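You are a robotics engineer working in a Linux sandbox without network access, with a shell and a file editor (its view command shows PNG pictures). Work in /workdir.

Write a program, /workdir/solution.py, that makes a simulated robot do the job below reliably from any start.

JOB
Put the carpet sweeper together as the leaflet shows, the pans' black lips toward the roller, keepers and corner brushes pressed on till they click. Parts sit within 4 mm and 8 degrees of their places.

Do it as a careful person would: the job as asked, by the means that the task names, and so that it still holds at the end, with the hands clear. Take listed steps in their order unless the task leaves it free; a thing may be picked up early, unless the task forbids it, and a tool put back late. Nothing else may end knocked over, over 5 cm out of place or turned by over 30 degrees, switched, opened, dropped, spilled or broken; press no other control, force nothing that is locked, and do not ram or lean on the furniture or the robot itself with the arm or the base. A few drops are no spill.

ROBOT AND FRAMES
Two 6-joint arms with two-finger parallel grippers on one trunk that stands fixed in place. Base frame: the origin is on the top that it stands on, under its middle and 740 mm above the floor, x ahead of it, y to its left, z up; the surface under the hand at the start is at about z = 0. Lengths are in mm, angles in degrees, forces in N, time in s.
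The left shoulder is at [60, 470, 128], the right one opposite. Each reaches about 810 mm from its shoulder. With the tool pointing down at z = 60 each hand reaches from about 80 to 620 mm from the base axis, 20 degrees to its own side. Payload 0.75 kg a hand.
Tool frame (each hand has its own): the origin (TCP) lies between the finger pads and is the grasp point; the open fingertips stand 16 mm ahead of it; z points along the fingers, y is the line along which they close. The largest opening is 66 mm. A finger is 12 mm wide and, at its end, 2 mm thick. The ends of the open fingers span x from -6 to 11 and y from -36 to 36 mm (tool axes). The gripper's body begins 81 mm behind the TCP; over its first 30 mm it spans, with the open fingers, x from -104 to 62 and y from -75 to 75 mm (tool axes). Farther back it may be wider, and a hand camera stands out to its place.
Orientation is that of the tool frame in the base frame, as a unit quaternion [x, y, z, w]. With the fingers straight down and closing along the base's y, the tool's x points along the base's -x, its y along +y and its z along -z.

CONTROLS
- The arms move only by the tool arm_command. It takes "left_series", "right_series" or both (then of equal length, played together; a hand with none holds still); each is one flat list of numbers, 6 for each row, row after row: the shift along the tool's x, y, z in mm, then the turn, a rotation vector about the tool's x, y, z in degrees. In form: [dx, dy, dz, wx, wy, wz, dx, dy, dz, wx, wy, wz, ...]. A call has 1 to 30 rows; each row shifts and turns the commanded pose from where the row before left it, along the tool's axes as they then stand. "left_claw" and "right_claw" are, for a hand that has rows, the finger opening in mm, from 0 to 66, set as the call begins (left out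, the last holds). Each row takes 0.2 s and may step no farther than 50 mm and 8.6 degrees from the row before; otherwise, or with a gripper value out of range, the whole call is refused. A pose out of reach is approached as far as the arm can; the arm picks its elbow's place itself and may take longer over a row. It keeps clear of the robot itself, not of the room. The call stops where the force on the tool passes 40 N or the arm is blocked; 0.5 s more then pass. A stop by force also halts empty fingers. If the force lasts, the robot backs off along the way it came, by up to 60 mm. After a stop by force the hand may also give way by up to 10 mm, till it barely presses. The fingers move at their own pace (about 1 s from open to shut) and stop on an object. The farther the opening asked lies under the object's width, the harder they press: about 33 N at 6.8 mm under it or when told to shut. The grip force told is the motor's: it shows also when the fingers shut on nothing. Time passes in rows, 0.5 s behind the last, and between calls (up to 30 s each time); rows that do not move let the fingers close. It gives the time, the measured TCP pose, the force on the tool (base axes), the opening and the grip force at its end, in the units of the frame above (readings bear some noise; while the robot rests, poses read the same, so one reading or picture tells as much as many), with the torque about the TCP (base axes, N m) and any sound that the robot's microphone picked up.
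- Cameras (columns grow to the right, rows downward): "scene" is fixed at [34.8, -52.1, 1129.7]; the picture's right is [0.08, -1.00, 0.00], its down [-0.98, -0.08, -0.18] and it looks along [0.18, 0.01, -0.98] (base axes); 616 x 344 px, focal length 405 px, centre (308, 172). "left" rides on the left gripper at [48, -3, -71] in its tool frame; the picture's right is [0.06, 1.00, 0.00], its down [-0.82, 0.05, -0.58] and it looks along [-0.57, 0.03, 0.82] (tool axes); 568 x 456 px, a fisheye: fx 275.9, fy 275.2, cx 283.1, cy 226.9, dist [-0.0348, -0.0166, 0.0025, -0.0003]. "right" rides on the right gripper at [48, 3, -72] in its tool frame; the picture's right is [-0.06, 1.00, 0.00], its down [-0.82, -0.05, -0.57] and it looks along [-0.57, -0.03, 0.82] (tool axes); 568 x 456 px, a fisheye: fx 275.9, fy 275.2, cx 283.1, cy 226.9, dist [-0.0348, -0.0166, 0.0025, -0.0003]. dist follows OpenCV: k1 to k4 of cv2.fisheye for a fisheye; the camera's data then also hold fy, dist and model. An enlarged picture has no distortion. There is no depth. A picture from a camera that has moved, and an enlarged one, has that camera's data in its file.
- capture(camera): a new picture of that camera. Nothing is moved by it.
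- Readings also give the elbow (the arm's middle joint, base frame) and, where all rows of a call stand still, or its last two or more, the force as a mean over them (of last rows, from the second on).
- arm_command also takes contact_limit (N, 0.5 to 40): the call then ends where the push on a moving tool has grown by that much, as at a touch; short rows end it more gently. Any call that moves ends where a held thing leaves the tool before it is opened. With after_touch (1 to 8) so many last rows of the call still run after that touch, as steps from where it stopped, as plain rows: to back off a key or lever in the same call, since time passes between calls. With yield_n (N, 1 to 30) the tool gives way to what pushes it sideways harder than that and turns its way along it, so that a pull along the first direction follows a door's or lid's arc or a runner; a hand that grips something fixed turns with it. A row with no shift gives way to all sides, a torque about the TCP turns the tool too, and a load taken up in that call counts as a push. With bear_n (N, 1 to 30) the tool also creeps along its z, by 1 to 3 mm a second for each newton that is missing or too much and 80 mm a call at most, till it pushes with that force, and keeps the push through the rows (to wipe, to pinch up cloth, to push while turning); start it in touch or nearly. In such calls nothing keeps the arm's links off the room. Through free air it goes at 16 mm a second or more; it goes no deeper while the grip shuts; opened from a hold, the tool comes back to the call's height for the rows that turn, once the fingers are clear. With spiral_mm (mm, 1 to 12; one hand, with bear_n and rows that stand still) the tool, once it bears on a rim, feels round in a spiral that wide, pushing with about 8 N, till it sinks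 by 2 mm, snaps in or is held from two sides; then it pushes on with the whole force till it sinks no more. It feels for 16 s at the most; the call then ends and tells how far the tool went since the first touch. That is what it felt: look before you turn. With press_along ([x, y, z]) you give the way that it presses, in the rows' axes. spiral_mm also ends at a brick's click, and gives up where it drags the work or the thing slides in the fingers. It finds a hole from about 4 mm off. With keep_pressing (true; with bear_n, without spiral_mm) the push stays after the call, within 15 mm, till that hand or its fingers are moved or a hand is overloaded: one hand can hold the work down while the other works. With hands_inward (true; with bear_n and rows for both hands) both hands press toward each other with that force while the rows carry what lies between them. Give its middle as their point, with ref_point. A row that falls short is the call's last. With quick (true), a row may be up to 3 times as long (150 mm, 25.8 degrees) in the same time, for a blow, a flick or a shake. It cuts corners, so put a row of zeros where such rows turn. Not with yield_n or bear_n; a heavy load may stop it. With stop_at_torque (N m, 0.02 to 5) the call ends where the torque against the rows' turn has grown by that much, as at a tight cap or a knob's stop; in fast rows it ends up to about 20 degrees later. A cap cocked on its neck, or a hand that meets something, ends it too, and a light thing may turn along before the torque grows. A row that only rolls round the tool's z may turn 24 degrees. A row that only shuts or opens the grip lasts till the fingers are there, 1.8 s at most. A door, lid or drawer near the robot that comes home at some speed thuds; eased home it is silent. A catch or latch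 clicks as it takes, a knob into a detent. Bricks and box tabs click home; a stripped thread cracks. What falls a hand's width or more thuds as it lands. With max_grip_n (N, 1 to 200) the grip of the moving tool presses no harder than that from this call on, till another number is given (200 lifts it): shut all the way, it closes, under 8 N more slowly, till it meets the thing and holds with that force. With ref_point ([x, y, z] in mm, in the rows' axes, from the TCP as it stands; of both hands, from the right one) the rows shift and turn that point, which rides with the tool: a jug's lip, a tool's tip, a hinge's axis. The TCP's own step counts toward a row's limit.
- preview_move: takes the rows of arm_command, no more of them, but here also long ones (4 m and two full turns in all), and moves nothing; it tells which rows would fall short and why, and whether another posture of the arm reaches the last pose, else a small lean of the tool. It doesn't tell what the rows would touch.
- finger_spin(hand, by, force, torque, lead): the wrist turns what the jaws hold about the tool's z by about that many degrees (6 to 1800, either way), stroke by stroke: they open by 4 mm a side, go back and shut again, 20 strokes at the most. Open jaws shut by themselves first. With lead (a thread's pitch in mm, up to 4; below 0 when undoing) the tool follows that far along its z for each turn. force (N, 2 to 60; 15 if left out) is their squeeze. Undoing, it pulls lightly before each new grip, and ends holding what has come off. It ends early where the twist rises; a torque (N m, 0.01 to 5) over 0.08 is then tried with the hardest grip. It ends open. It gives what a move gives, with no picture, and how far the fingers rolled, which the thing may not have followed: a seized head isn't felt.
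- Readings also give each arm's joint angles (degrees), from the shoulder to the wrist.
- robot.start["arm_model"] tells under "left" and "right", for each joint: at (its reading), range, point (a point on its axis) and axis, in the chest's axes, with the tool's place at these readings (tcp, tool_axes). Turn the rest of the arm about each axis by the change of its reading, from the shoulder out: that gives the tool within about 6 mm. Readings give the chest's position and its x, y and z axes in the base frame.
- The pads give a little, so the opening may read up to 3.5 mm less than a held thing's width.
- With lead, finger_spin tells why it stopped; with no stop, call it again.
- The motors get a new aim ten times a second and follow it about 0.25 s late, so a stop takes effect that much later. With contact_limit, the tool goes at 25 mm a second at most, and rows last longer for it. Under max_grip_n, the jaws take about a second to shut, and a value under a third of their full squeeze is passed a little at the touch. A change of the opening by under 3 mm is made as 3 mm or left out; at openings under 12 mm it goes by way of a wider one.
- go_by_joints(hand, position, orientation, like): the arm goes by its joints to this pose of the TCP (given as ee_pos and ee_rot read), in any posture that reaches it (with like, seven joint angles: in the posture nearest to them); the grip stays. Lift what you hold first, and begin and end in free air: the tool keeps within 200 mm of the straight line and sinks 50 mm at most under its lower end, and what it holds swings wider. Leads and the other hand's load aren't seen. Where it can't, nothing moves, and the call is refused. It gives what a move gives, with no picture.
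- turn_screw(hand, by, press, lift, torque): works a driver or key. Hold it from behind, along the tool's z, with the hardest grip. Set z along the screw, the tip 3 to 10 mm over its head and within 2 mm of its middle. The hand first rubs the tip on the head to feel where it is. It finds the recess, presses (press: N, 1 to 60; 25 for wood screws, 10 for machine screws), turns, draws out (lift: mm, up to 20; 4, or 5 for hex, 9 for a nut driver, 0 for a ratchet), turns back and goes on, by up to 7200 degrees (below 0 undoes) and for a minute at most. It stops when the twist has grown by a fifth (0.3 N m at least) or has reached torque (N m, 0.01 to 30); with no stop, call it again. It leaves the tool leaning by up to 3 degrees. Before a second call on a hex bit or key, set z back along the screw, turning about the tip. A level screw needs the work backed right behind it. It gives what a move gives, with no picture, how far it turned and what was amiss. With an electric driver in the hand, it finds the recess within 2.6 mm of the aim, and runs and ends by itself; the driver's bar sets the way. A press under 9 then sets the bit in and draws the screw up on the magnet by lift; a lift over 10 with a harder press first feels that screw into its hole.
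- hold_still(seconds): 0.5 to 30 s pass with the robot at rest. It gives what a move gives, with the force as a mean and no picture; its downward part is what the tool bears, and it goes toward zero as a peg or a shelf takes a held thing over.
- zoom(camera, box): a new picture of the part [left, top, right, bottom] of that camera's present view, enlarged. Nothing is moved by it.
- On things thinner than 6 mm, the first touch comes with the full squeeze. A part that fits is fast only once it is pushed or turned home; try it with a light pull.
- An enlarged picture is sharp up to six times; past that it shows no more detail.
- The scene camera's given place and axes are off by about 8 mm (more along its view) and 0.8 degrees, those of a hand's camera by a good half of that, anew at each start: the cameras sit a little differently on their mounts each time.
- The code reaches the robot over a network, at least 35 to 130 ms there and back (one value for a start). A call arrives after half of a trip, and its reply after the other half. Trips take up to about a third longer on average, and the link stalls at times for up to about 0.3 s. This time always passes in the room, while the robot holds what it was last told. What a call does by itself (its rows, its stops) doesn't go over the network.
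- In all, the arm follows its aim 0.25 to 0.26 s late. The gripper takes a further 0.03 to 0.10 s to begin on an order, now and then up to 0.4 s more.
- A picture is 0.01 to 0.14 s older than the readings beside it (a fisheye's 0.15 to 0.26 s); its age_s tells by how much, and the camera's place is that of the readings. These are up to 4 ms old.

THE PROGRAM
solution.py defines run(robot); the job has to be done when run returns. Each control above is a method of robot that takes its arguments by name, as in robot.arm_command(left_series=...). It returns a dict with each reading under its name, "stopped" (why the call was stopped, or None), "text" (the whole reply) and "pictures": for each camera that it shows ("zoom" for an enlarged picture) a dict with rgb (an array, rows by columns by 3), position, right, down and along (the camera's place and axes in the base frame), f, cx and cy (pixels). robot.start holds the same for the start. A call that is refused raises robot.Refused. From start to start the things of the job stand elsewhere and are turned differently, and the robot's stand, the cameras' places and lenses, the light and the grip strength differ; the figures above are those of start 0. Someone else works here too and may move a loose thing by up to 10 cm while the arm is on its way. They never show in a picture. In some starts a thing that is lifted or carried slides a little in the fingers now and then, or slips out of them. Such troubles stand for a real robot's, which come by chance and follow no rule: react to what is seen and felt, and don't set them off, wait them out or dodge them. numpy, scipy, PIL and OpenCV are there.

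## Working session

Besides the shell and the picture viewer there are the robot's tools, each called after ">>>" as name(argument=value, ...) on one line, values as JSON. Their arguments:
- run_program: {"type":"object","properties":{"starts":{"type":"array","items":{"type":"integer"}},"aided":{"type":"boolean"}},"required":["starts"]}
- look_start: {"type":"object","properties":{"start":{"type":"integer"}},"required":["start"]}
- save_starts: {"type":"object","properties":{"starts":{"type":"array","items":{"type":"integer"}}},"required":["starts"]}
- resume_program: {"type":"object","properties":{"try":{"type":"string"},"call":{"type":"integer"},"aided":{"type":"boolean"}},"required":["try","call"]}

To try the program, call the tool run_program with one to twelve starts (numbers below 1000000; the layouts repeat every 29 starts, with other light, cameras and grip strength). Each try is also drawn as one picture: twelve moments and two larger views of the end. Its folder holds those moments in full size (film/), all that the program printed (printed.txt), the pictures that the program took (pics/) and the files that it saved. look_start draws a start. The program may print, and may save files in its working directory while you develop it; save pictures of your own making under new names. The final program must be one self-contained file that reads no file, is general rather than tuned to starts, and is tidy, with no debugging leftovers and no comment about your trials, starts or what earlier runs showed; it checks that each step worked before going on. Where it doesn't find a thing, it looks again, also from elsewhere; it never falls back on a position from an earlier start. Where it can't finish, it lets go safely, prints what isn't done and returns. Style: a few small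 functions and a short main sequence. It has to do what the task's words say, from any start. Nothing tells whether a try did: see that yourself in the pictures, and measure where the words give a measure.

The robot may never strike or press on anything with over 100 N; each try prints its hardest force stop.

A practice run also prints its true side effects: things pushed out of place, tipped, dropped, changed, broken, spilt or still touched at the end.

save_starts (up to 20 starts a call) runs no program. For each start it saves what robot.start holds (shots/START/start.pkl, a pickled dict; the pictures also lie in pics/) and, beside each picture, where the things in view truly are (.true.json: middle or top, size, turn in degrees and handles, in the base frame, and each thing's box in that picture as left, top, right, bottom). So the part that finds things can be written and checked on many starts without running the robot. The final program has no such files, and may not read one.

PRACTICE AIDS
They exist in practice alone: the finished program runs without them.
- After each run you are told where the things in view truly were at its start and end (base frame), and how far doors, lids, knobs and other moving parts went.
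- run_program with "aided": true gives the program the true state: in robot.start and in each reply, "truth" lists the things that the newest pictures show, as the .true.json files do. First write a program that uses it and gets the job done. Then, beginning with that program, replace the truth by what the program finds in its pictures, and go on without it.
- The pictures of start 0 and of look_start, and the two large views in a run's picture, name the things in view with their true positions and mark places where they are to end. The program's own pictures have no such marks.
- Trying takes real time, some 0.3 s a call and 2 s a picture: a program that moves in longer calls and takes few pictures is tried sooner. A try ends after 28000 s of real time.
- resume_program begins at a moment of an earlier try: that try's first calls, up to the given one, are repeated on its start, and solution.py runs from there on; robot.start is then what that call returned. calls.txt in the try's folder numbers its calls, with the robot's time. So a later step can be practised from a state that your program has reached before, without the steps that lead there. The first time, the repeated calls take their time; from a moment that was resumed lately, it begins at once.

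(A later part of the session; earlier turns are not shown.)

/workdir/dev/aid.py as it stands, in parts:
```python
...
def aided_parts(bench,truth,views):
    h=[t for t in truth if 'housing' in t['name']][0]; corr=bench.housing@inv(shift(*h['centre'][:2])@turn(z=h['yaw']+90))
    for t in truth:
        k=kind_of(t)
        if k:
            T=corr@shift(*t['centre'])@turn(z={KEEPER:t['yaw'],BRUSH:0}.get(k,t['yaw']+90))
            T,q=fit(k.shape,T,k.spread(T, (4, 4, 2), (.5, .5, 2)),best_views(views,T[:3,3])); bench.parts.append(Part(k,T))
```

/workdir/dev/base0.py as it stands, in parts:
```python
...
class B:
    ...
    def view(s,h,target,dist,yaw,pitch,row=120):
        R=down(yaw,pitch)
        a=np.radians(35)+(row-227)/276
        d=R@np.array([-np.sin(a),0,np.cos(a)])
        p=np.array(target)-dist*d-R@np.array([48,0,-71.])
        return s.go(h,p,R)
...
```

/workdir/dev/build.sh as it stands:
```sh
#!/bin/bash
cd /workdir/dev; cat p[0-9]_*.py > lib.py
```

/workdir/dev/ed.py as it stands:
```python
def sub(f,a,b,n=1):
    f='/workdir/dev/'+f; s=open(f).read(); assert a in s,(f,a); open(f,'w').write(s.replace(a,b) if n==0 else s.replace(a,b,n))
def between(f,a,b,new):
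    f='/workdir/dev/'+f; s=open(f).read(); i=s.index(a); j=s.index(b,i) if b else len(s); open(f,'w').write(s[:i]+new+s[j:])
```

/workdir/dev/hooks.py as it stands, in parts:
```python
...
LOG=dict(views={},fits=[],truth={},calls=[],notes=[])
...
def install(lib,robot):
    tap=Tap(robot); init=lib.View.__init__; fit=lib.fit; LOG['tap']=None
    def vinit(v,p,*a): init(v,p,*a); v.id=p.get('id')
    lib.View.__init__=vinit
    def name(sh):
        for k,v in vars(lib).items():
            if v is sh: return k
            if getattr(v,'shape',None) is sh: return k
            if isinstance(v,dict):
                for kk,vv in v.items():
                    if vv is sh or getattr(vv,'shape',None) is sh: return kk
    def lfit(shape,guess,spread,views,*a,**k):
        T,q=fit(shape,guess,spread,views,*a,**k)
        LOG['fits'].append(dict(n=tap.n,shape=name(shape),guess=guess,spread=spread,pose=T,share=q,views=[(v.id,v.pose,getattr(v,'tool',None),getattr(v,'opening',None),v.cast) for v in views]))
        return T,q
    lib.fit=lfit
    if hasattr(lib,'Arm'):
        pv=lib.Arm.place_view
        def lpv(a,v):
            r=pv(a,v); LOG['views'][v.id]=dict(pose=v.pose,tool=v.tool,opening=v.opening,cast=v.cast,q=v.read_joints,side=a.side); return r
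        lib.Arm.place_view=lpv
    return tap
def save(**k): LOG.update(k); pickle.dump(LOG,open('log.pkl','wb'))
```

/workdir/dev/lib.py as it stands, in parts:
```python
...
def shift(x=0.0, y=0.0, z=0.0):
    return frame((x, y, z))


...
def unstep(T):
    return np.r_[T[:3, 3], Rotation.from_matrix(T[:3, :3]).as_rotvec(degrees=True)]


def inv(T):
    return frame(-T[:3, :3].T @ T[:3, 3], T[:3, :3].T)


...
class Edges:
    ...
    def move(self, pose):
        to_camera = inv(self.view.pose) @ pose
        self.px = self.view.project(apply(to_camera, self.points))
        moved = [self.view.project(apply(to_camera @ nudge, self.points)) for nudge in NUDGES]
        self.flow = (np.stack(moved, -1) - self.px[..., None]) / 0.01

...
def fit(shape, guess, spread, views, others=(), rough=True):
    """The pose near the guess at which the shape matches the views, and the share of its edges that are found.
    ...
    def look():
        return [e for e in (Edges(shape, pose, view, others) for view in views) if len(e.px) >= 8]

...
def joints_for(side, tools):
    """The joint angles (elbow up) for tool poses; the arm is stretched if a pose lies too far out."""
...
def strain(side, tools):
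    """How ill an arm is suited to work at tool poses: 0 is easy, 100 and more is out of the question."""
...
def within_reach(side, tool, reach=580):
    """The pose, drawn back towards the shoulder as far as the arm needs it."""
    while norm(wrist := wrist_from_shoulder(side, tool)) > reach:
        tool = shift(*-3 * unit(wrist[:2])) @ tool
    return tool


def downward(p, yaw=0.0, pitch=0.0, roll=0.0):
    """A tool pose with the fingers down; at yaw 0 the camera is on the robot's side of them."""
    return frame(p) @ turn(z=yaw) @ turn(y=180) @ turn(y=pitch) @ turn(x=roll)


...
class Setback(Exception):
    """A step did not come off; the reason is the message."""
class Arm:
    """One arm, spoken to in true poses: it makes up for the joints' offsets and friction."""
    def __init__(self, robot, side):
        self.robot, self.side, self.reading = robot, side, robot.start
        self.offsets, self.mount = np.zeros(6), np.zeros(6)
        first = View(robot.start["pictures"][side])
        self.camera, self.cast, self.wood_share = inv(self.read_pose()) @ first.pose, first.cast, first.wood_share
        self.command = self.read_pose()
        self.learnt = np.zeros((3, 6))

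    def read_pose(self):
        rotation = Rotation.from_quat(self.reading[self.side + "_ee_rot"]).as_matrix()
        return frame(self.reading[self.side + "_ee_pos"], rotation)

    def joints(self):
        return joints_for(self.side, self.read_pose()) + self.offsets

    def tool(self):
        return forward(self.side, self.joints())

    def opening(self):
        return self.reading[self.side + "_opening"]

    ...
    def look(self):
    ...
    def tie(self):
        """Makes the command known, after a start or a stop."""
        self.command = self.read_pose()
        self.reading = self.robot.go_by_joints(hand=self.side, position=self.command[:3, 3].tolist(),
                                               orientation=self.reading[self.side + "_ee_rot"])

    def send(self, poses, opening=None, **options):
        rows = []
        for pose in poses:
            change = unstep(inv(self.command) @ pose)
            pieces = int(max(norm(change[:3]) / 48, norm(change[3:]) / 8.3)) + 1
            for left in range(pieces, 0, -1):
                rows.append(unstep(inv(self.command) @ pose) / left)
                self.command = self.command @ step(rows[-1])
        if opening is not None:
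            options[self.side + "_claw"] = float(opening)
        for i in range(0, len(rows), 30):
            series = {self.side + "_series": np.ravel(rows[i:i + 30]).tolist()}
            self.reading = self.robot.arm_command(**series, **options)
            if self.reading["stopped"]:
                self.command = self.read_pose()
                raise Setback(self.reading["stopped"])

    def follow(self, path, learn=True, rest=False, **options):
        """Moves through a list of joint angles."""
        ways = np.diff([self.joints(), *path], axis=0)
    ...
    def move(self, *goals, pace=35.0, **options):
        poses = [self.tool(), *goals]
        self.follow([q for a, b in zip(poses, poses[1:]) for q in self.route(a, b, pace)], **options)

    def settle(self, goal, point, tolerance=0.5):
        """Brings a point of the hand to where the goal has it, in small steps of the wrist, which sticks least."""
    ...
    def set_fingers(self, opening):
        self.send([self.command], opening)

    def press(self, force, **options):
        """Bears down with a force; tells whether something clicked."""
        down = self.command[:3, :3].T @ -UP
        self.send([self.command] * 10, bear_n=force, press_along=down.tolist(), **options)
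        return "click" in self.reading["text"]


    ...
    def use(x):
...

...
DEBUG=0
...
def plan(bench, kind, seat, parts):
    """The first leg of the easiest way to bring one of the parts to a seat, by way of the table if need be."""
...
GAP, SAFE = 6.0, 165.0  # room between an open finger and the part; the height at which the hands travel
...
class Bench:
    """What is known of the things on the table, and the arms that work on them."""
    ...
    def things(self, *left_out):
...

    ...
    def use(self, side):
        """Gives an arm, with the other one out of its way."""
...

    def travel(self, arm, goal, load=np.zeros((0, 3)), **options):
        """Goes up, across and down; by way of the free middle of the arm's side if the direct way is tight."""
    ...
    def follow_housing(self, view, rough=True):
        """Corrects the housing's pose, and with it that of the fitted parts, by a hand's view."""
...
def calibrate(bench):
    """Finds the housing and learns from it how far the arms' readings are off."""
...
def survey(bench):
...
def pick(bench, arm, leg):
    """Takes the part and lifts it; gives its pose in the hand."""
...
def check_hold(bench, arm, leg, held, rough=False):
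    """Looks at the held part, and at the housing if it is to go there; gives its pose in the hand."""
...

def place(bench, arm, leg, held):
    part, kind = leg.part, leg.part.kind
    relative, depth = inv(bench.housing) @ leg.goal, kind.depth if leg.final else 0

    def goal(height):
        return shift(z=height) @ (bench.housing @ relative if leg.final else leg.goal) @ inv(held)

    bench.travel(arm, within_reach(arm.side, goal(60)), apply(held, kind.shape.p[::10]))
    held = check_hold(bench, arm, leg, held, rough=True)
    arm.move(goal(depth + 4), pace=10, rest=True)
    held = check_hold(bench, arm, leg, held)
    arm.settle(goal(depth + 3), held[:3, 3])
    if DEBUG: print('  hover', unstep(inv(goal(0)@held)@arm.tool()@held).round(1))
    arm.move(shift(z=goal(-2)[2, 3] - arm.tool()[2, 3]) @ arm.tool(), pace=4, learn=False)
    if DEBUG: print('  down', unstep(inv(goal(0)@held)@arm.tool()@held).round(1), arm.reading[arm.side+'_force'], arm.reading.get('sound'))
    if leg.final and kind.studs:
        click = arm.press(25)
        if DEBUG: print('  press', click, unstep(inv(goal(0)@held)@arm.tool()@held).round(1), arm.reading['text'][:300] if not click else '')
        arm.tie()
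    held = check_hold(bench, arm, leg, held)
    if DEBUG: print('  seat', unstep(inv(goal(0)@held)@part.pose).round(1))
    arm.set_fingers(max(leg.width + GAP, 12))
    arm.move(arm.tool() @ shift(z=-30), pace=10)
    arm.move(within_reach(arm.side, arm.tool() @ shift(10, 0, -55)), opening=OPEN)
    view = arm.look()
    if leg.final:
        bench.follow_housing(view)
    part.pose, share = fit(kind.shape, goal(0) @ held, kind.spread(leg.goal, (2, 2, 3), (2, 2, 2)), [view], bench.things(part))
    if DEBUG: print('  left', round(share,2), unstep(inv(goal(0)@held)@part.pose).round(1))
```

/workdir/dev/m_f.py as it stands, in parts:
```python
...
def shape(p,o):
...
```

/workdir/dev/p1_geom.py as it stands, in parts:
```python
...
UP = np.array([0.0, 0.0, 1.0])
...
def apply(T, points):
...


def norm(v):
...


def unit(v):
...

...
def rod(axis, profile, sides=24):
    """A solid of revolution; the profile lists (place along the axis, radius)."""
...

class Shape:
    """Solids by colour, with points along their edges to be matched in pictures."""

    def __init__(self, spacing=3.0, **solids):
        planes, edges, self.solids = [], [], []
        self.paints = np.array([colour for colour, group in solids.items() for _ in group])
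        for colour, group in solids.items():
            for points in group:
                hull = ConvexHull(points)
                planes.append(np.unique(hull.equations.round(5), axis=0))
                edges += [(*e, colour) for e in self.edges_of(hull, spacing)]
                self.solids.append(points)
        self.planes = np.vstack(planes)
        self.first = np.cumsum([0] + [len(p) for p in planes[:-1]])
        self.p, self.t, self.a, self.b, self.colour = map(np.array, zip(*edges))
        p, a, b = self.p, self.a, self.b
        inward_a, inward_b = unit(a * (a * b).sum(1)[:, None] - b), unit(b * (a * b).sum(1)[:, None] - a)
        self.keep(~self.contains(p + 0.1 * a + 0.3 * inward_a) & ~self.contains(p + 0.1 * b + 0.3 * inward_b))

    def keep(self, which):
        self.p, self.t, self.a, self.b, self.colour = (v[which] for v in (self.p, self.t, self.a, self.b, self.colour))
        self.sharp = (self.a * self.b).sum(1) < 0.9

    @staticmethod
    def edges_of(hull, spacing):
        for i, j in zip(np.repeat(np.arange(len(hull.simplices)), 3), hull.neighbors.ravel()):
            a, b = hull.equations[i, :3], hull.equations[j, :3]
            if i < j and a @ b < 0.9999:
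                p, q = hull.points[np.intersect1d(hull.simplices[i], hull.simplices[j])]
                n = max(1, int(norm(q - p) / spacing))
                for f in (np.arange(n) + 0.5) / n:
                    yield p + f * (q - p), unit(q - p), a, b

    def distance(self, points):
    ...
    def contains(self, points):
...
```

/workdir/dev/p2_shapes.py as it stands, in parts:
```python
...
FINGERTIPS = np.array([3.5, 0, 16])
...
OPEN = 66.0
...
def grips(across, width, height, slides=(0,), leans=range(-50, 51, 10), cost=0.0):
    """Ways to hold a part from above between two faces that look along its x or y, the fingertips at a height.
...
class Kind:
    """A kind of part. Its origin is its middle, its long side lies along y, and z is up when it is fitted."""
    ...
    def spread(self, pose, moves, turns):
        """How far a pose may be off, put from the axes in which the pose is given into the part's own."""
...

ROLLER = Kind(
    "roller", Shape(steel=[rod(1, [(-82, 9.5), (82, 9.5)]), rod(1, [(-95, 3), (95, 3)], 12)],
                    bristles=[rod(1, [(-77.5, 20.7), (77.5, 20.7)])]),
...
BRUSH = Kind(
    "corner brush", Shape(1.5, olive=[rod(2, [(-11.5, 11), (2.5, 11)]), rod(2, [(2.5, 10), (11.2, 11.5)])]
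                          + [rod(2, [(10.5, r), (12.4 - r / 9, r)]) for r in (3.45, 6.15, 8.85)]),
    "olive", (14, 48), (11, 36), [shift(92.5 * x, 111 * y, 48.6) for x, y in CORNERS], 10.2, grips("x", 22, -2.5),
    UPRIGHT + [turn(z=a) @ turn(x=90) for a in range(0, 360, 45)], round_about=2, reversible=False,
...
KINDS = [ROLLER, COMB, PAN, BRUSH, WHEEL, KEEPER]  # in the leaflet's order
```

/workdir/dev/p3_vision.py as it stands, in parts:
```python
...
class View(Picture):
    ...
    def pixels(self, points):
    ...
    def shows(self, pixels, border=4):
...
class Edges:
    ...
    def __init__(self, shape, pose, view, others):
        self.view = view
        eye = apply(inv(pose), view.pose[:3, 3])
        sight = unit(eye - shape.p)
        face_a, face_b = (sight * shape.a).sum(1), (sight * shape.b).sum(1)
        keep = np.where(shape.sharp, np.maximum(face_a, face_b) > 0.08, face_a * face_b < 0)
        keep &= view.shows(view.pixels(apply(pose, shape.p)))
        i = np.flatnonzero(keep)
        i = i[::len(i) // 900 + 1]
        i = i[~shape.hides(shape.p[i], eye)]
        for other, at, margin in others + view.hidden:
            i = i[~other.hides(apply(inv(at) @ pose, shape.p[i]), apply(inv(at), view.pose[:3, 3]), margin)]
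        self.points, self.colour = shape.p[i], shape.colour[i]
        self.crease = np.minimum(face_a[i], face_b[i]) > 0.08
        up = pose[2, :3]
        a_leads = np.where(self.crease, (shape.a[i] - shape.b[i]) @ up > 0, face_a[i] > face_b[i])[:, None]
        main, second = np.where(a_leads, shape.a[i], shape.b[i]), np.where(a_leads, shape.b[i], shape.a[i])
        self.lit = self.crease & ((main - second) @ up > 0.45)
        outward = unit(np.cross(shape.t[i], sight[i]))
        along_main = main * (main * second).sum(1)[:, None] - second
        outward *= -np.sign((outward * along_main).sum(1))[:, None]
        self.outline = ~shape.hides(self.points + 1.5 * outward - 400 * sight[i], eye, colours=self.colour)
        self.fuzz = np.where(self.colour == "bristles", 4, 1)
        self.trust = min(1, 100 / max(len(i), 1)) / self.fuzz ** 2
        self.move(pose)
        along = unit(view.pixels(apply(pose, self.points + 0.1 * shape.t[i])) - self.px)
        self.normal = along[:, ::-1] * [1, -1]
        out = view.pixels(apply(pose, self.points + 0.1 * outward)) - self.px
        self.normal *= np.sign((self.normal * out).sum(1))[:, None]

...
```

View /workdir/out/a.png

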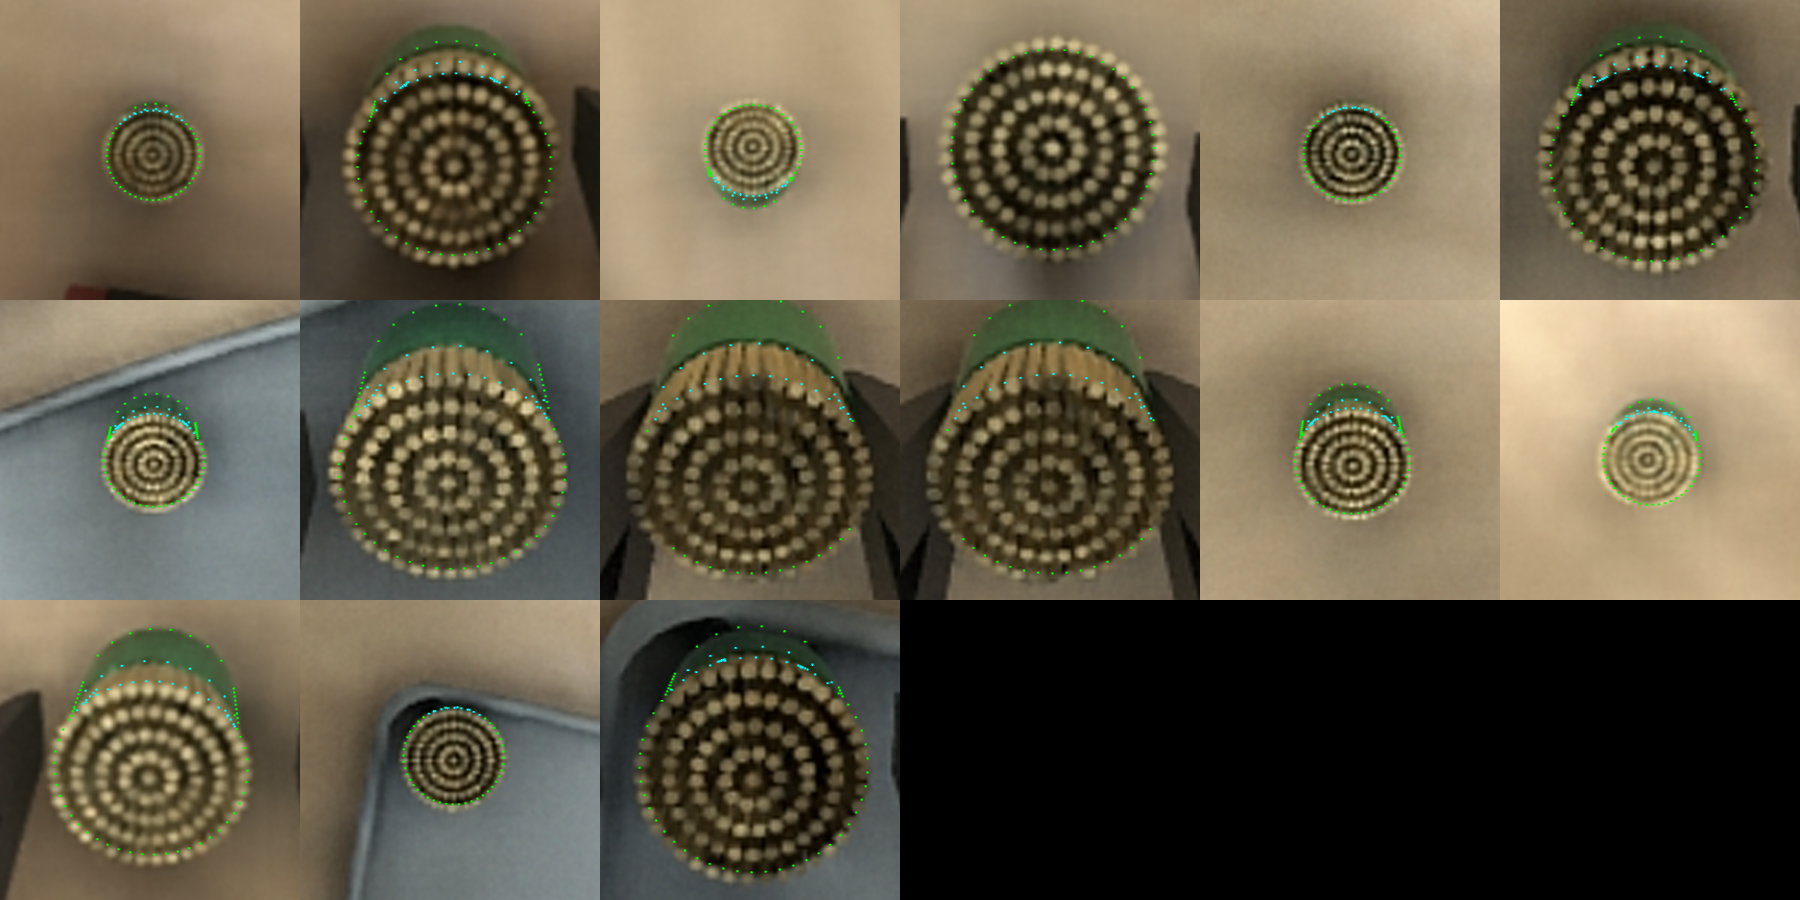

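```bash
cd /workdir/dev; export OMP_NUM_THREADS=1 OPENBLAS_NUM_THREADS=1; python3 - <<'E'
from ed import *
between('p1_geom.py','class Shape:','    @staticmethod','''class Shape:
    """Solids by colour, with points along their edges to be matched in pictures.

    An edge point has its place p, its direction t and the normals a and b of the faces that meet there."""

    def __init__(self, spacing=3.0, marks=(), **solids):
        planes, edges, self.solids = [], [], []
        self.paints = np.array([colour for colour, group in solids.items() for _ in group])
        for colour, group in solids.items():
            for points in group:
                hull = ConvexHull(points)
                planes.append(np.unique(hull.equations.round(5), axis=0))
                edges += [(*e, colour, False) for e in self.edges_of(hull, spacing)]
                self.solids.append(points)
        edges += [(p, np.cross(UP, dark), UP, unit(UP + 0.6 * dark), colour, True) for p, dark in marks]
        self.planes = np.vstack(planes)
        self.first = np.cumsum([0] + [len(p) for p in planes[:-1]])
        self.edges = p, _, a, b, _, marked = list(map(np.array, zip(*edges)))
        inward_a, inward_b = unit(a * (a * b).sum(1)[:, None] - b), unit(b * (a * b).sum(1)[:, None] - a)
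        self.keep(marked | ~self.contains(p + 0.1 * a + 0.3 * inward_a) & ~self.contains(p + 0.1 * b + 0.3 * inward_b))

    def keep(self, which):
        self.edges = self.p, self.t, self.a, self.b, self.colour, self.marked = [v[which] for v in self.edges]
        self.sharp = (self.a * self.b).sum(1) < 0.9

''')
sub('p2_shapes.py','''Shape(1.5, olive=[rod(2, [(-11.5, 11), (2.5, 11)]), rod(2, [(2.5, 10), (11.2, 11.5)])]
                          + [rod(2, [(10.5, r), (12.4 - r / 9, r)]) for r in (3.45, 6.15, 8.85)]),''','''Shape(1.5, TUFTS, olive=[rod(2, [(-11.5, 11), (2.5, 11)]), rod(2, [(2.5, 10), (11.5, 11.2)])]),''')
sub('p2_shapes.py','''
ROLLER = Kind(''','''# The rings of tufts on a corner brush: points on their rims, each with the way to the dark gap beside it.
TUFTS = [(11.5 * UP + (2.68 * ring + 0.72 * way) * out, way * out) for ring, way in (
    (1, 1), (2, -1), (2, 1), (3, -1), (3, 1), (4, -1)) for out in rod(2, [(0, 1)], 7 * ring)]

ROLLER = Kind(''')
sub('p3_vision.py','''        keep &= view.shows(view.pixels(apply(pose, shape.p)))
''','''        keep &= view.shows(view.pixels(apply(pose, shape.p))) & ~(shape.marked & (norm(eye) > 235))
''')
sub('p3_vision.py','''self.lit = self.crease & ((main - second) @ up > 0.45)''','''self.lit = self.crease & ((main - second) @ up > 0.45) | shape.marked[i]''')
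E
./build.sh; python3 t21.py
```

```text
191 207 [ 193.93 -102.16    7.42] [ 193.42 -102.68    5.22    0.94] [0.23 0.03 1.63 0.01] [5.47 4.26 5.52 7.9  2.98]
194 96 [ 193.57 -102.31    6.03] [ 192.74 -102.61   10.6     0.86] [0.02 0.   0.04 0.  ] [10.59 10.58 10.67 10.55 10.59]
217 203 [ 115.81 -192.29    5.43] [ 116.05 -192.2     7.29    0.94] [0.05 0.15 0.75 0.01] [7.89 7.85 7.21 7.62 5.88]
220 94 [ 116.12 -192.38    3.19] [ 116.49 -191.38   10.32    0.89] [0.   0.   0.04 0.01] [10.33 10.34 10.35 10.24 10.34]
197 197 [ 128.63 -226.04   11.15] [ 127.95 -226.2     4.32    0.99] [0.17 0.05 1.21 0.01] [3.15 5.65 4.6  2.68 5.53]
200 91 [ 128.56 -225.84    9.38] [ 127.29 -224.98   10.9     0.92] [0.08 0.04 0.14 0.01] [10.99 11.03 10.76 11.01 10.69]
219 195 [ 467.77 -187.01   15.9 ] [ 467.45 -186.92   10.15    0.94] [0.09 0.33 1.05 0.01] [11.24  8.86  9.82  9.32 11.5 ]
222 89 [ 468.19 -187.18   12.05] [ 468.16 -185.41   15.36    0.89] [0.01 0.01 0.02 0.01] [15.36 15.4  15.34 15.33 15.36]
230 86 [169.74  -1.19  15.49] [168.08  -0.92  18.75   0.82] [0.05 0.02 0.08 0.01] [18.65 18.74 18.71 18.77 18.89]
234 86 [168.98  -1.23   9.09] [167.24  -0.85  12.6    0.85] [0.04 0.02 0.05 0.01] [12.53 12.65 12.56 12.67 12.58]
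238 173 [169.7   -0.82   5.41] [168.84  -1.02   7.19   0.91] [0.31 0.16 1.01 0.01] [7.95 8.1  6.85 7.68 5.37]
242 202 [166.99  -2.3    4.1 ] [168.01  -2.34   8.56   0.89] [0.15 0.15 1.06 0.01] [10.45  7.61  8.1   8.93  7.69]
245 103 [166.63  -3.1    1.91] [167.85  -2.46  10.7    0.92] [0.02 0.01 0.05 0.  ] [10.71 10.68 10.63 10.69 10.79]
267 199 [ 229.1  -421.56   12.33] [ 230.36 -420.85    8.19    0.99] [0.05 0.02 0.31 0.01] [7.64 8.31 8.09 8.52 8.41]
270 90 [ 231.07 -421.15   11.16] [ 229.8  -421.09   15.74    0.82] [0.02 0.01 0.05 0.01] [15.72 15.85 15.73 15.71 15.7 ]
```

View /workdir/out/a.png

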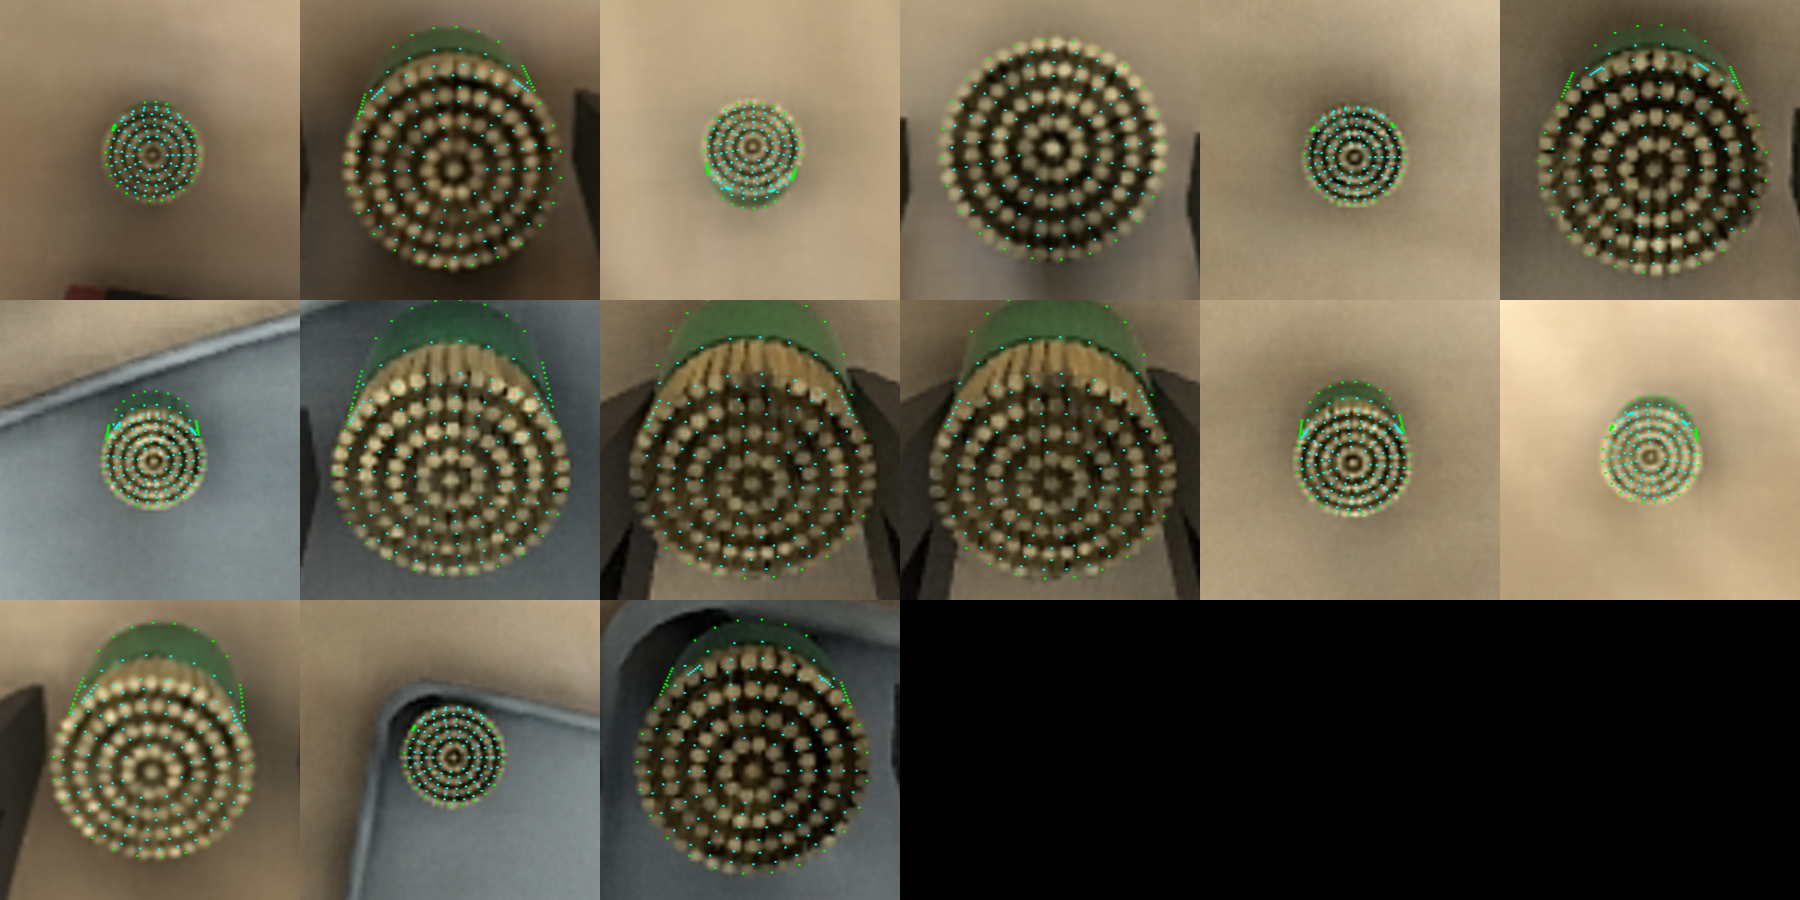

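```bash
cd /workdir/dev; export OMP_NUM_THREADS=1 OPENBLAS_NUM_THREADS=1; python3 - <<'E'
from ed import *
sub('p2_shapes.py','''10.2, grips("x", 22, -2.5),''','''11, grips("x", 22, -0.5),''')
sub('p5_arm.py','''            self.reading = self.robot.arm_command(**series, **options)
            if self.reading["stopped"]:
                self.command = self.read_pose()
                raise Setback(self.reading["stopped"])
''','''            self.reading = self.robot.arm_command(**series, **options)
            self.heard.append(self.reading.get("heard") or "")
            if DEBUG and self.heard[-1]: print('  HEARD', self.heard[-1])
            if reason := self.reading["stopped"]:
                self.tie()
                raise Setback(reason)
''')
sub('p5_arm.py','''        self.learnt = np.zeros((3, 6))
''','''        self.learnt, self.heard = np.zeros((3, 6)), []
''')
between('p5_arm.py','    def press(self',None,'''    def lower(self, height):
        """Goes straight down to a height, or till the hand or its load meets something."""
        try:
            self.move(shift(z=height - self.tool()[2, 3]) @ self.tool(), pace=4, learn=False, contact_limit=10)
        except Setback as why:
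            if DEBUG: print('  touch', str(why)[:150])

    def press(self, force):
        """Pushes straight down with the fingertips, and eases off again."""
        q, start = self.joints(), self.command
        for f in (0.4, 0.7, 1):
            self.send([shift(z=-f * force) @ start] * 3)
            if DEBUG: print('  push', f, (self.joints() - q).round(2), self.reading[self.side + '_force'])
        self.send([start])
''')
between('p9_job.py','def place(',None,'''def place(bench, arm, leg, held):
    part, kind = leg.part, leg.part.kind
    relative, depth = inv(bench.housing) @ leg.goal, kind.depth if leg.final else 0

    def goal(height):
        return shift(z=height) @ (bench.housing @ relative if leg.final else leg.goal) @ inv(held)

    bench.travel(arm, within_reach(arm.side, goal(60)), apply(held, kind.shape.p[::10]))
    held = check_hold(bench, arm, leg, held, rough=True)
    arm.move(goal(depth + 4), pace=10, rest=True)
    held = check_hold(bench, arm, leg, held)
    arm.settle(goal(depth + 3), held[:3, 3])
    if DEBUG: print('  hover', unstep(inv(goal(0)@held)@arm.tool()@held).round(1))
    arm.lower(goal(-2)[2, 3])
    if DEBUG: print('  down', unstep(inv(goal(0)@held)@arm.tool()@held).round(1), arm.reading[arm.side+'_force'])
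    held = check_hold(bench, arm, leg, held)
    if DEBUG: print('  seat', unstep(inv(goal(0)@held)@part.pose).round(1))
    arm.set_fingers(max(leg.width + GAP, 12))
    if DEBUG: print('  open', arm.opening())
    arm.move(arm.tool() @ shift(z=-30), pace=10)
    arm.move(within_reach(arm.side, arm.tool() @ shift(10, 0, -55)), opening=OPEN)
    view = arm.look()
    if leg.final:
        bench.follow_housing(view)
    part.pose, share = fit(kind.shape, goal(0) @ held, kind.spread(leg.goal, (2, 2, 3), (2, 2, 2)), [view], bench.things(part))
    if DEBUG: print('  left', round(share,2), unstep(inv(goal(0)@held)@part.pose).round(1))


def fingertips_on(arm, point):
    """The easiest pose in which the shut fingers touch a point from above."""
    leans = np.repeat(range(-30, 31, 5), 36)
    tools = np.array([downward(point, yaw, lean) @ shift(*-FINGERTIPS) @ shift(x=5 * np.sign(lean))
                      for yaw, lean in zip(itertools.cycle(range(0, 360, 10)), leans)])
    roll = np.abs(joints_for(arm.side, tools)[:, 5] - arm.joints()[5])
    return tools[np.argmin(strain(arm.side, tools) + (leans / 20) ** 2 + roll / 200)]


def press_home(bench, arm, part):
    for stud in part.kind.studs:
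        touch = fingertips_on(arm, apply(part.pose, stud))
        arm.move(within_reach(arm.side, shift(z=50) @ touch), shift(z=8) @ touch, pace=15, opening=0, rest=True)
        arm.settle(shift(z=6) @ touch, FINGERTIPS, 1.0)
        arm.lower(touch[2, 3] - 2)
        if DEBUG: print('  tips', unstep(inv(touch)@arm.tool()).round(1), arm.reading[arm.side+'_force'], touch[:3,2].round(2))
        arm.press(25)
        arm.move(within_reach(arm.side, shift(z=50) @ touch), pace=15)
    arm.move(within_reach(arm.side, arm.tool() @ shift(10, 0, -30)), opening=OPEN)
    view, guess = arm.look(), part.pose
    bench.follow_housing(view)
    part.pose, share = fit(part.kind.shape, guess, part.kind.spread(guess, (2, 2, 3), (2, 2, 2)), [view], bench.things(part))
    if DEBUG: print('  pressed', round(share,2), unstep(inv(bench.housing)@part.pose).round(1))
''')
open('hooks.py','a').write('''
class _P(pickle.Pickler):
    def persistent_id(s,o):
        import lib
        if isinstance(o,Tap): return 'robot'
        if isinstance(o,lib.Kind): return o.name
def checkpoint(bench):
    with open(f'ck_{bench.robot.n}.pkl','wb') as f: _P(f).dump(bench)
def restore(robot,run,n):
    import lib,glob
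    class U(pickle.Unpickler):
        def persistent_load(s,k): return robot if k=='robot' else [x for x in lib.KINDS if x.name==k][0]
    robot.n=n; b=U(open(f'/workdir/runs/{run}/ck_{n}.pkl','rb')).load()
    return b
''')
sub('hooks.py','''        lib.Arm.place_view=lpv
''','''        lib.Arm.place_view=lpv
        sd=lib.Arm.send
        def lsd(a,*x,**k):
            sd(a,*x,**k); LOG.setdefault('cmd',[]).append((tap.n,a.side,a.command,a.read_pose(),a.reading[a.side+'_force'],a.reading[a.side+'_torque']))
        lib.Arm.send=lsd
''')
E
./build.sh; cat > /workdir/solution.py <<'E'
import sys; sys.path.insert(0,'/workdir/dev')
import hooks,lib,aid,traceback
from lib import *
lib.DEBUG=1
RESUME=None
def run(robot):
    robot=hooks.install(lib,robot); sys.stdout=open('out.txt','w',1)
    try:
        if RESUME: bench=hooks.restore(robot,*RESUME)
        else:
            bench=Bench(robot); calibrate(bench); views=survey(bench); aid.aided_parts(bench,robot.start['truth'],views)
        for kind in KINDS:
            for seat in range(len(kind.seats)):
                if any(p.kind is kind and p.seat==seat for p in bench.parts): continue
                for k in range(3):
                    print(kind.name,seat,robot.n); hooks.checkpoint(bench)
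                    leg=plan(bench,kind,seat,[p for p in bench.parts if p.kind is kind and p.seat is None])
                    arm=bench.use(leg.side); held=pick(bench,arm,leg); place(bench,arm,leg,held)
                    if leg.final:
                        leg.part.seat=seat
                        if kind.studs: press_home(bench,arm,leg.part)
                        break
        bench.use(None)
    except Exception: traceback.print_exc(file=sys.stdout)
    hooks.save(H=bench.housing,arms={h:(a.offsets,a.mount,a.camera) for h,a in bench.arms.items()}); sys.stdout=sys.__stdout__
E
python3 -c "
from lib import *
for lean in (-20,0,20):
    T=downward([0,0,0],0,lean)@shift(*-FINGERTIPS)@shift(x=5*np.sign(lean)); print(lean,apply(T,[[-1.7,0,16],[8.6,0,16]]).round(1).tolist())
"
```

```text
-20 [[9.6, 0.0, 3.5], [-0.1, 0.0, -0.0]]
0 [[5.2, 0.0, 0.0], [-5.1, 0.0, 0.0]]
20 [[0.2, 0.0, -0.1], [-9.5, 0.0, 3.5]]
```

>>> run_program(starts=[0,1,7,28], aided=true)

```text
start 0: the program ran to its end; ended at 309 s after 187 calls; force stops 0; side effects: none; picture: runs/019_start0/film.png
truly, at the start (base frame, mm): carpet sweeper housing middle [347.0, -9.0, 24.0], turned -91.0 degrees; brush roller middle [467.0, 300.0, 29.0], turned -90.0 degrees; sweeper comb middle [403.0, 300.0, 31.0], turned -90.0 degrees; dust pan middle [475.0, -310.0, 30.0], turned -90.0 degrees; sweeper wheel middle [309.0, -214.0, 31.0], turned -90.0 degrees; sweeper wheel middle [309.0, -278.0, 31.0], turned -90.0 degrees; sweeper comb middle [358.0, 300.0, 31.0], turned -90.0 degrees; dust pan middle [388.0, -310.0, 30.0], turned -90.0 degrees; sweeper wheel middle [309.0, -342.0, 31.0], turned -90.0 degrees; sweeper wheel middle [309.0, -406.0, 31.0], turned -90.0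 degrees; axle keeper middle [107.0, 170.0, 12.0], turned 7.0 degrees; corner brush middle [119.0, -230.0, 12.0], turned -152.0 degrees; corner brush middle [218.0, -426.0, 16.0], turned -1.0 degrees; axle keeper middle [232.0, 344.0, 15.0], turned 82.0 degrees; corner brush middle [461.0, -194.0, 16.0], turned 106.0 degrees; corner brush middle [86.0, -348.0, 12.0], turned 110.0 degrees
truly, at the end (base frame, mm): carpet sweeper housing middle [347.0, -9.0, 24.0], turned -91.0 degrees; brush roller middle [347.0, -11.0, 38.0], turned 88.0 degrees; sweeper comb middle [317.0, -9.0, 35.0], turned 89.0 degrees; dust pan middle [421.0, -10.0, 31.0], turned -91.0 degrees; sweeper wheel middle [309.0, -214.0, 31.0], turned -90.0 degrees; sweeper wheel middle [309.0, -278.0, 31.0], turned -90.0 degrees; sweeper comb middle [377.0, -11.0, 35.0], turned 89.0 degrees; dust pan middle [275.0, -7.0, 31.0], turned 88.0 degrees; sweeper wheel middle [309.0, -342.0, 31.0], turned -90.0 degrees; sweeper wheel middle [309.0, -406.0, 31.0], turned -90.0 degrees; axle keeper middle [107.0, 170.0, 12.0], turned 7.0 degrees; corner brush middle [37.0, -178.0, 12.0], turned -122.0 degrees; corner brush middle [218.0, -426.0, 16.0], turned -1.0 degrees; axle keeper middle [231.0, 344.0, 15.0], turned 82.0 degrees; corner brush middle [461.0, -194.0, 16.0], turned 106.0 degrees; corner brush middle [86.0, -348.0, 12.0], turned 110.0 degrees

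start 1: the program ran to its end; ended at 262 s after 162 calls; force stops 0; side effects: none; picture: runs/019_start1/film.png
truly, at the start (base frame, mm): carpet sweeper housing middle [341.0, 15.0, 24.0], turned -89.0 degrees; brush roller middle [460.0, 321.0, 29.0], turned -93.0 degrees; sweeper comb middle [395.0, 324.0, 31.0], turned -93.0 degrees; dust pan middle [475.0, -310.0, 30.0], turned -90.0 degrees; sweeper wheel middle [309.0, -214.0, 31.0], turned -90.0 degrees; sweeper wheel middle [309.0, -278.0, 31.0], turned -90.0 degrees; sweeper comb middle [350.0, 326.0, 31.0], turned -93.0 degrees; dust pan middle [388.0, -310.0, 30.0], turned -90.0 degrees; sweeper wheel middle [309.0, -342.0, 31.0], turned -90.0 degrees; sweeper wheel middle [309.0, -406.0, 31.0], turned -90.0 degrees; axle keeper middle [549.0, 315.0, 14.0], turned -152.0 degrees; corner brush middle [192.0, -102.0, 12.0], turned 31.0 degrees; corner brush middle [172.0, -286.0, 12.0], turned 175.0 degrees; axle keeper middle [109.0, -34.0, 12.0], turned 8.0 degrees; corner brush middle [118.0, -192.0, 12.0], turned -124.0 degrees; corner brush middle [225.0, -214.0, 16.0], turned -71.0 degrees
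truly, at the end (base frame, mm): carpet sweeper housing middle [341.0, 15.0, 24.0], turned -89.0 degrees; brush roller middle [341.0, 16.0, 38.0], turned 91.0 degrees; sweeper comb middle [310.0, 16.0, 35.0], turned -89.0 degrees; dust pan middle [414.0, 16.0, 31.0], turned -89.0 degrees; sweeper wheel middle [309.0, -214.0, 31.0], turned -90.0 degrees; sweeper wheel middle [309.0, -278.0, 31.0], turned -90.0 degrees; sweeper comb middle [371.0, 16.0, 35.0], turned 91.0 degrees; dust pan middle [453.0, -347.0, 30.0], turned -86.0 degrees; sweeper wheel middle [309.0, -342.0, 31.0], turned -90.0 degrees; sweeper wheel middle [309.0, -406.0, 31.0], turned -90.0 degrees; axle keeper middle [549.0, 315.0, 14.0], turned -152.0 degrees; corner brush middle [192.0, -102.0, 12.0], turned 31.0 degrees; corner brush middle [172.0, -286.0, 12.0], turned 175.0 degrees; axle keeper middle [109.0, -34.0, 12.0], turned 8.0 degrees; corner brush middle [118.0, -192.0, 12.0], turned -124.0 degrees; corner brush middle [225.0, -214.0, 16.0], turned -71.0 degrees

start 7: the program ran to its end; ended at 487 s after 315 calls; force stops 1, the hardest at 44 N; side effects: cs corner2 is still touched; picture: runs/019_start7/film.png
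truly, at the start (base frame, mm): carpet sweeper housing middle [337.0, 31.0, 24.0], turned -90.0 degrees; brush roller middle [467.0, 350.0, 29.0], turned -90.0 degrees; sweeper comb middle [403.0, 350.0, 31.0], turned -90.0 degrees; dust pan middle [412.0, -242.0, 30.0], turned 81.0 degrees; sweeper wheel middle [309.0, -164.0, 31.0], turned -90.0 degrees; sweeper wheel middle [309.0, -228.0, 31.0], turned -90.0 degrees; sweeper comb middle [358.0, 350.0, 31.0], turned -90.0 degrees; dust pan middle [46.0, -262.0, 26.0], turned 124.0 degrees; sweeper wheel middle [309.0, -292.0, 31.0], turned -90.0 degrees; sweeper wheel middle [309.0, -356.0, 31.0], turned -90.0 degrees; axle keeper middle [103.0, 112.0, 12.0], turned 146.0 degrees; corner brush middle [494.0, -13.0, 12.0], turned 14.0 degrees; corner brush middle [449.0, -375.0, 16.0], turned 34.0 degrees; axle keeper middle [239.0, 424.0, 15.0], turned -72.0 degrees; corner brush middle [247.0, -459.0, 12.0], turned 143.0 degrees; corner brush middle [117.0, -78.0, 12.0], turned -96.0 degrees
truly, at the end (base frame, mm): carpet sweeper housing middle [338.0, 30.0, 24.0], turned -90.0 degrees; brush roller middle [338.0, 27.0, 45.0], turned 90.0 degrees; sweeper comb middle [309.0, 29.0, 35.0], turned -90.0 degrees; dust pan middle [265.0, 32.0, 31.0], turned 90.0 degrees; sweeper wheel middle [309.0, -164.0, 31.0], turned -90.0 degrees; sweeper wheel middle [309.0, -228.0, 31.0], turned -90.0 degrees; sweeper comb middle [369.0, 29.0, 35.0], turned -90.0 degrees; dust pan middle [410.0, 31.0, 31.0], turned -90.0 degrees; sweeper wheel middle [309.0, -292.0, 31.0], turned -90.0 degrees; sweeper wheel middle [309.0, -356.0, 31.0], turned -90.0 degrees; axle keeper middle [103.0, 112.0, 12.0], turned 146.0 degrees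; corner brush middle [494.0, -13.0, 12.0], turned 14.0 degrees; corner brush middle [431.0, 141.0, 50.0], turned 140.0 degrees; axle keeper middle [239.0, 424.0, 15.0], turned -72.0 degrees; corner brush middle [246.0, -80.0, 50.0], turned 58.0 degrees; corner brush middle [431.0, -81.0, 51.0], turned -143.0 degrees

start 28: the program ran to its end; ended at 225 s after 142 calls; force stops 0; side effects: cs pan1 is still touched; picture: runs/019_start28/film.png
truly, at the start (base frame, mm): carpet sweeper housing middle [335.0, 48.0, 24.0], turned -94.0 degrees; brush roller middle [468.0, 350.0, 29.0], turned -90.0 degrees; sweeper comb middle [403.0, 350.0, 31.0], turned -90.0 degrees; dust pan middle [475.0, -260.0, 30.0], turned -90.0 degrees; sweeper wheel middle [309.0, -164.0, 31.0], turned -90.0 degrees; sweeper wheel middle [309.0, -228.0, 31.0], turned -90.0 degrees; sweeper comb middle [358.0, 350.0, 31.0], turned -90.0 degrees; dust pan middle [388.0, -260.0, 30.0], turned -90.0 degrees; sweeper wheel middle [309.0, -292.0, 31.0], turned -90.0 degrees; sweeper wheel middle [309.0, -356.0, 31.0], turned -90.0 degrees; axle keeper middle [170.0, 351.0, 6.0], turned 175.0 degrees; corner brush middle [241.0, -193.0, 16.0], turned -33.0 degrees; corner brush middle [102.0, -135.0, 12.0], turned -127.0 degrees; axle keeper middle [251.0, 350.0, 18.0], turned 0.0 degrees; corner brush middle [343.0, -455.0, 12.0], turned -148.0 degrees; corner brush middle [603.0, -237.0, 12.0], turned 123.0 degrees
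truly, at the end (base frame, mm): carpet sweeper housing middle [335.0, 48.0, 24.0], turned -94.0 degrees; brush roller middle [335.0, 46.0, 38.0], turned 86.0 degrees; sweeper comb middle [305.0, 49.0, 35.0], turned -94.0 degrees; dust pan middle [475.0, -260.0, 30.0], turned -90.0 degrees; sweeper wheel middle [309.0, -164.0, 31.0], turned -90.0 degrees; sweeper wheel middle [309.0, -228.0, 31.0], turned -90.0 degrees; sweeper comb middle [364.0, 45.0, 35.0], turned 86.0 degrees; dust pan middle [408.0, 43.0, 31.0], turned -94.0 degrees; sweeper wheel middle [309.0, -292.0, 31.0], turned -90.0 degrees; axle keeper middle [170.0, 351.0, 6.0], turned 175.0 degrees; corner brush middle [241.0, -193.0, 16.0], turned -33.0 degrees; corner brush middle [102.0, -135.0, 12.0], turned -127.0 degrees; axle keeper middle [250.0, 350.0, 18.0], turned 0.0 degrees; corner brush middle [603.0, -237.0, 12.0], turned 123.0 degrees; sweeper leaflet middle [633.0, 45.0, 133.0], turned -90.0 degrees; parts tray middle [362.0, 350.0, 18.0], turned -90.0 degrees
```

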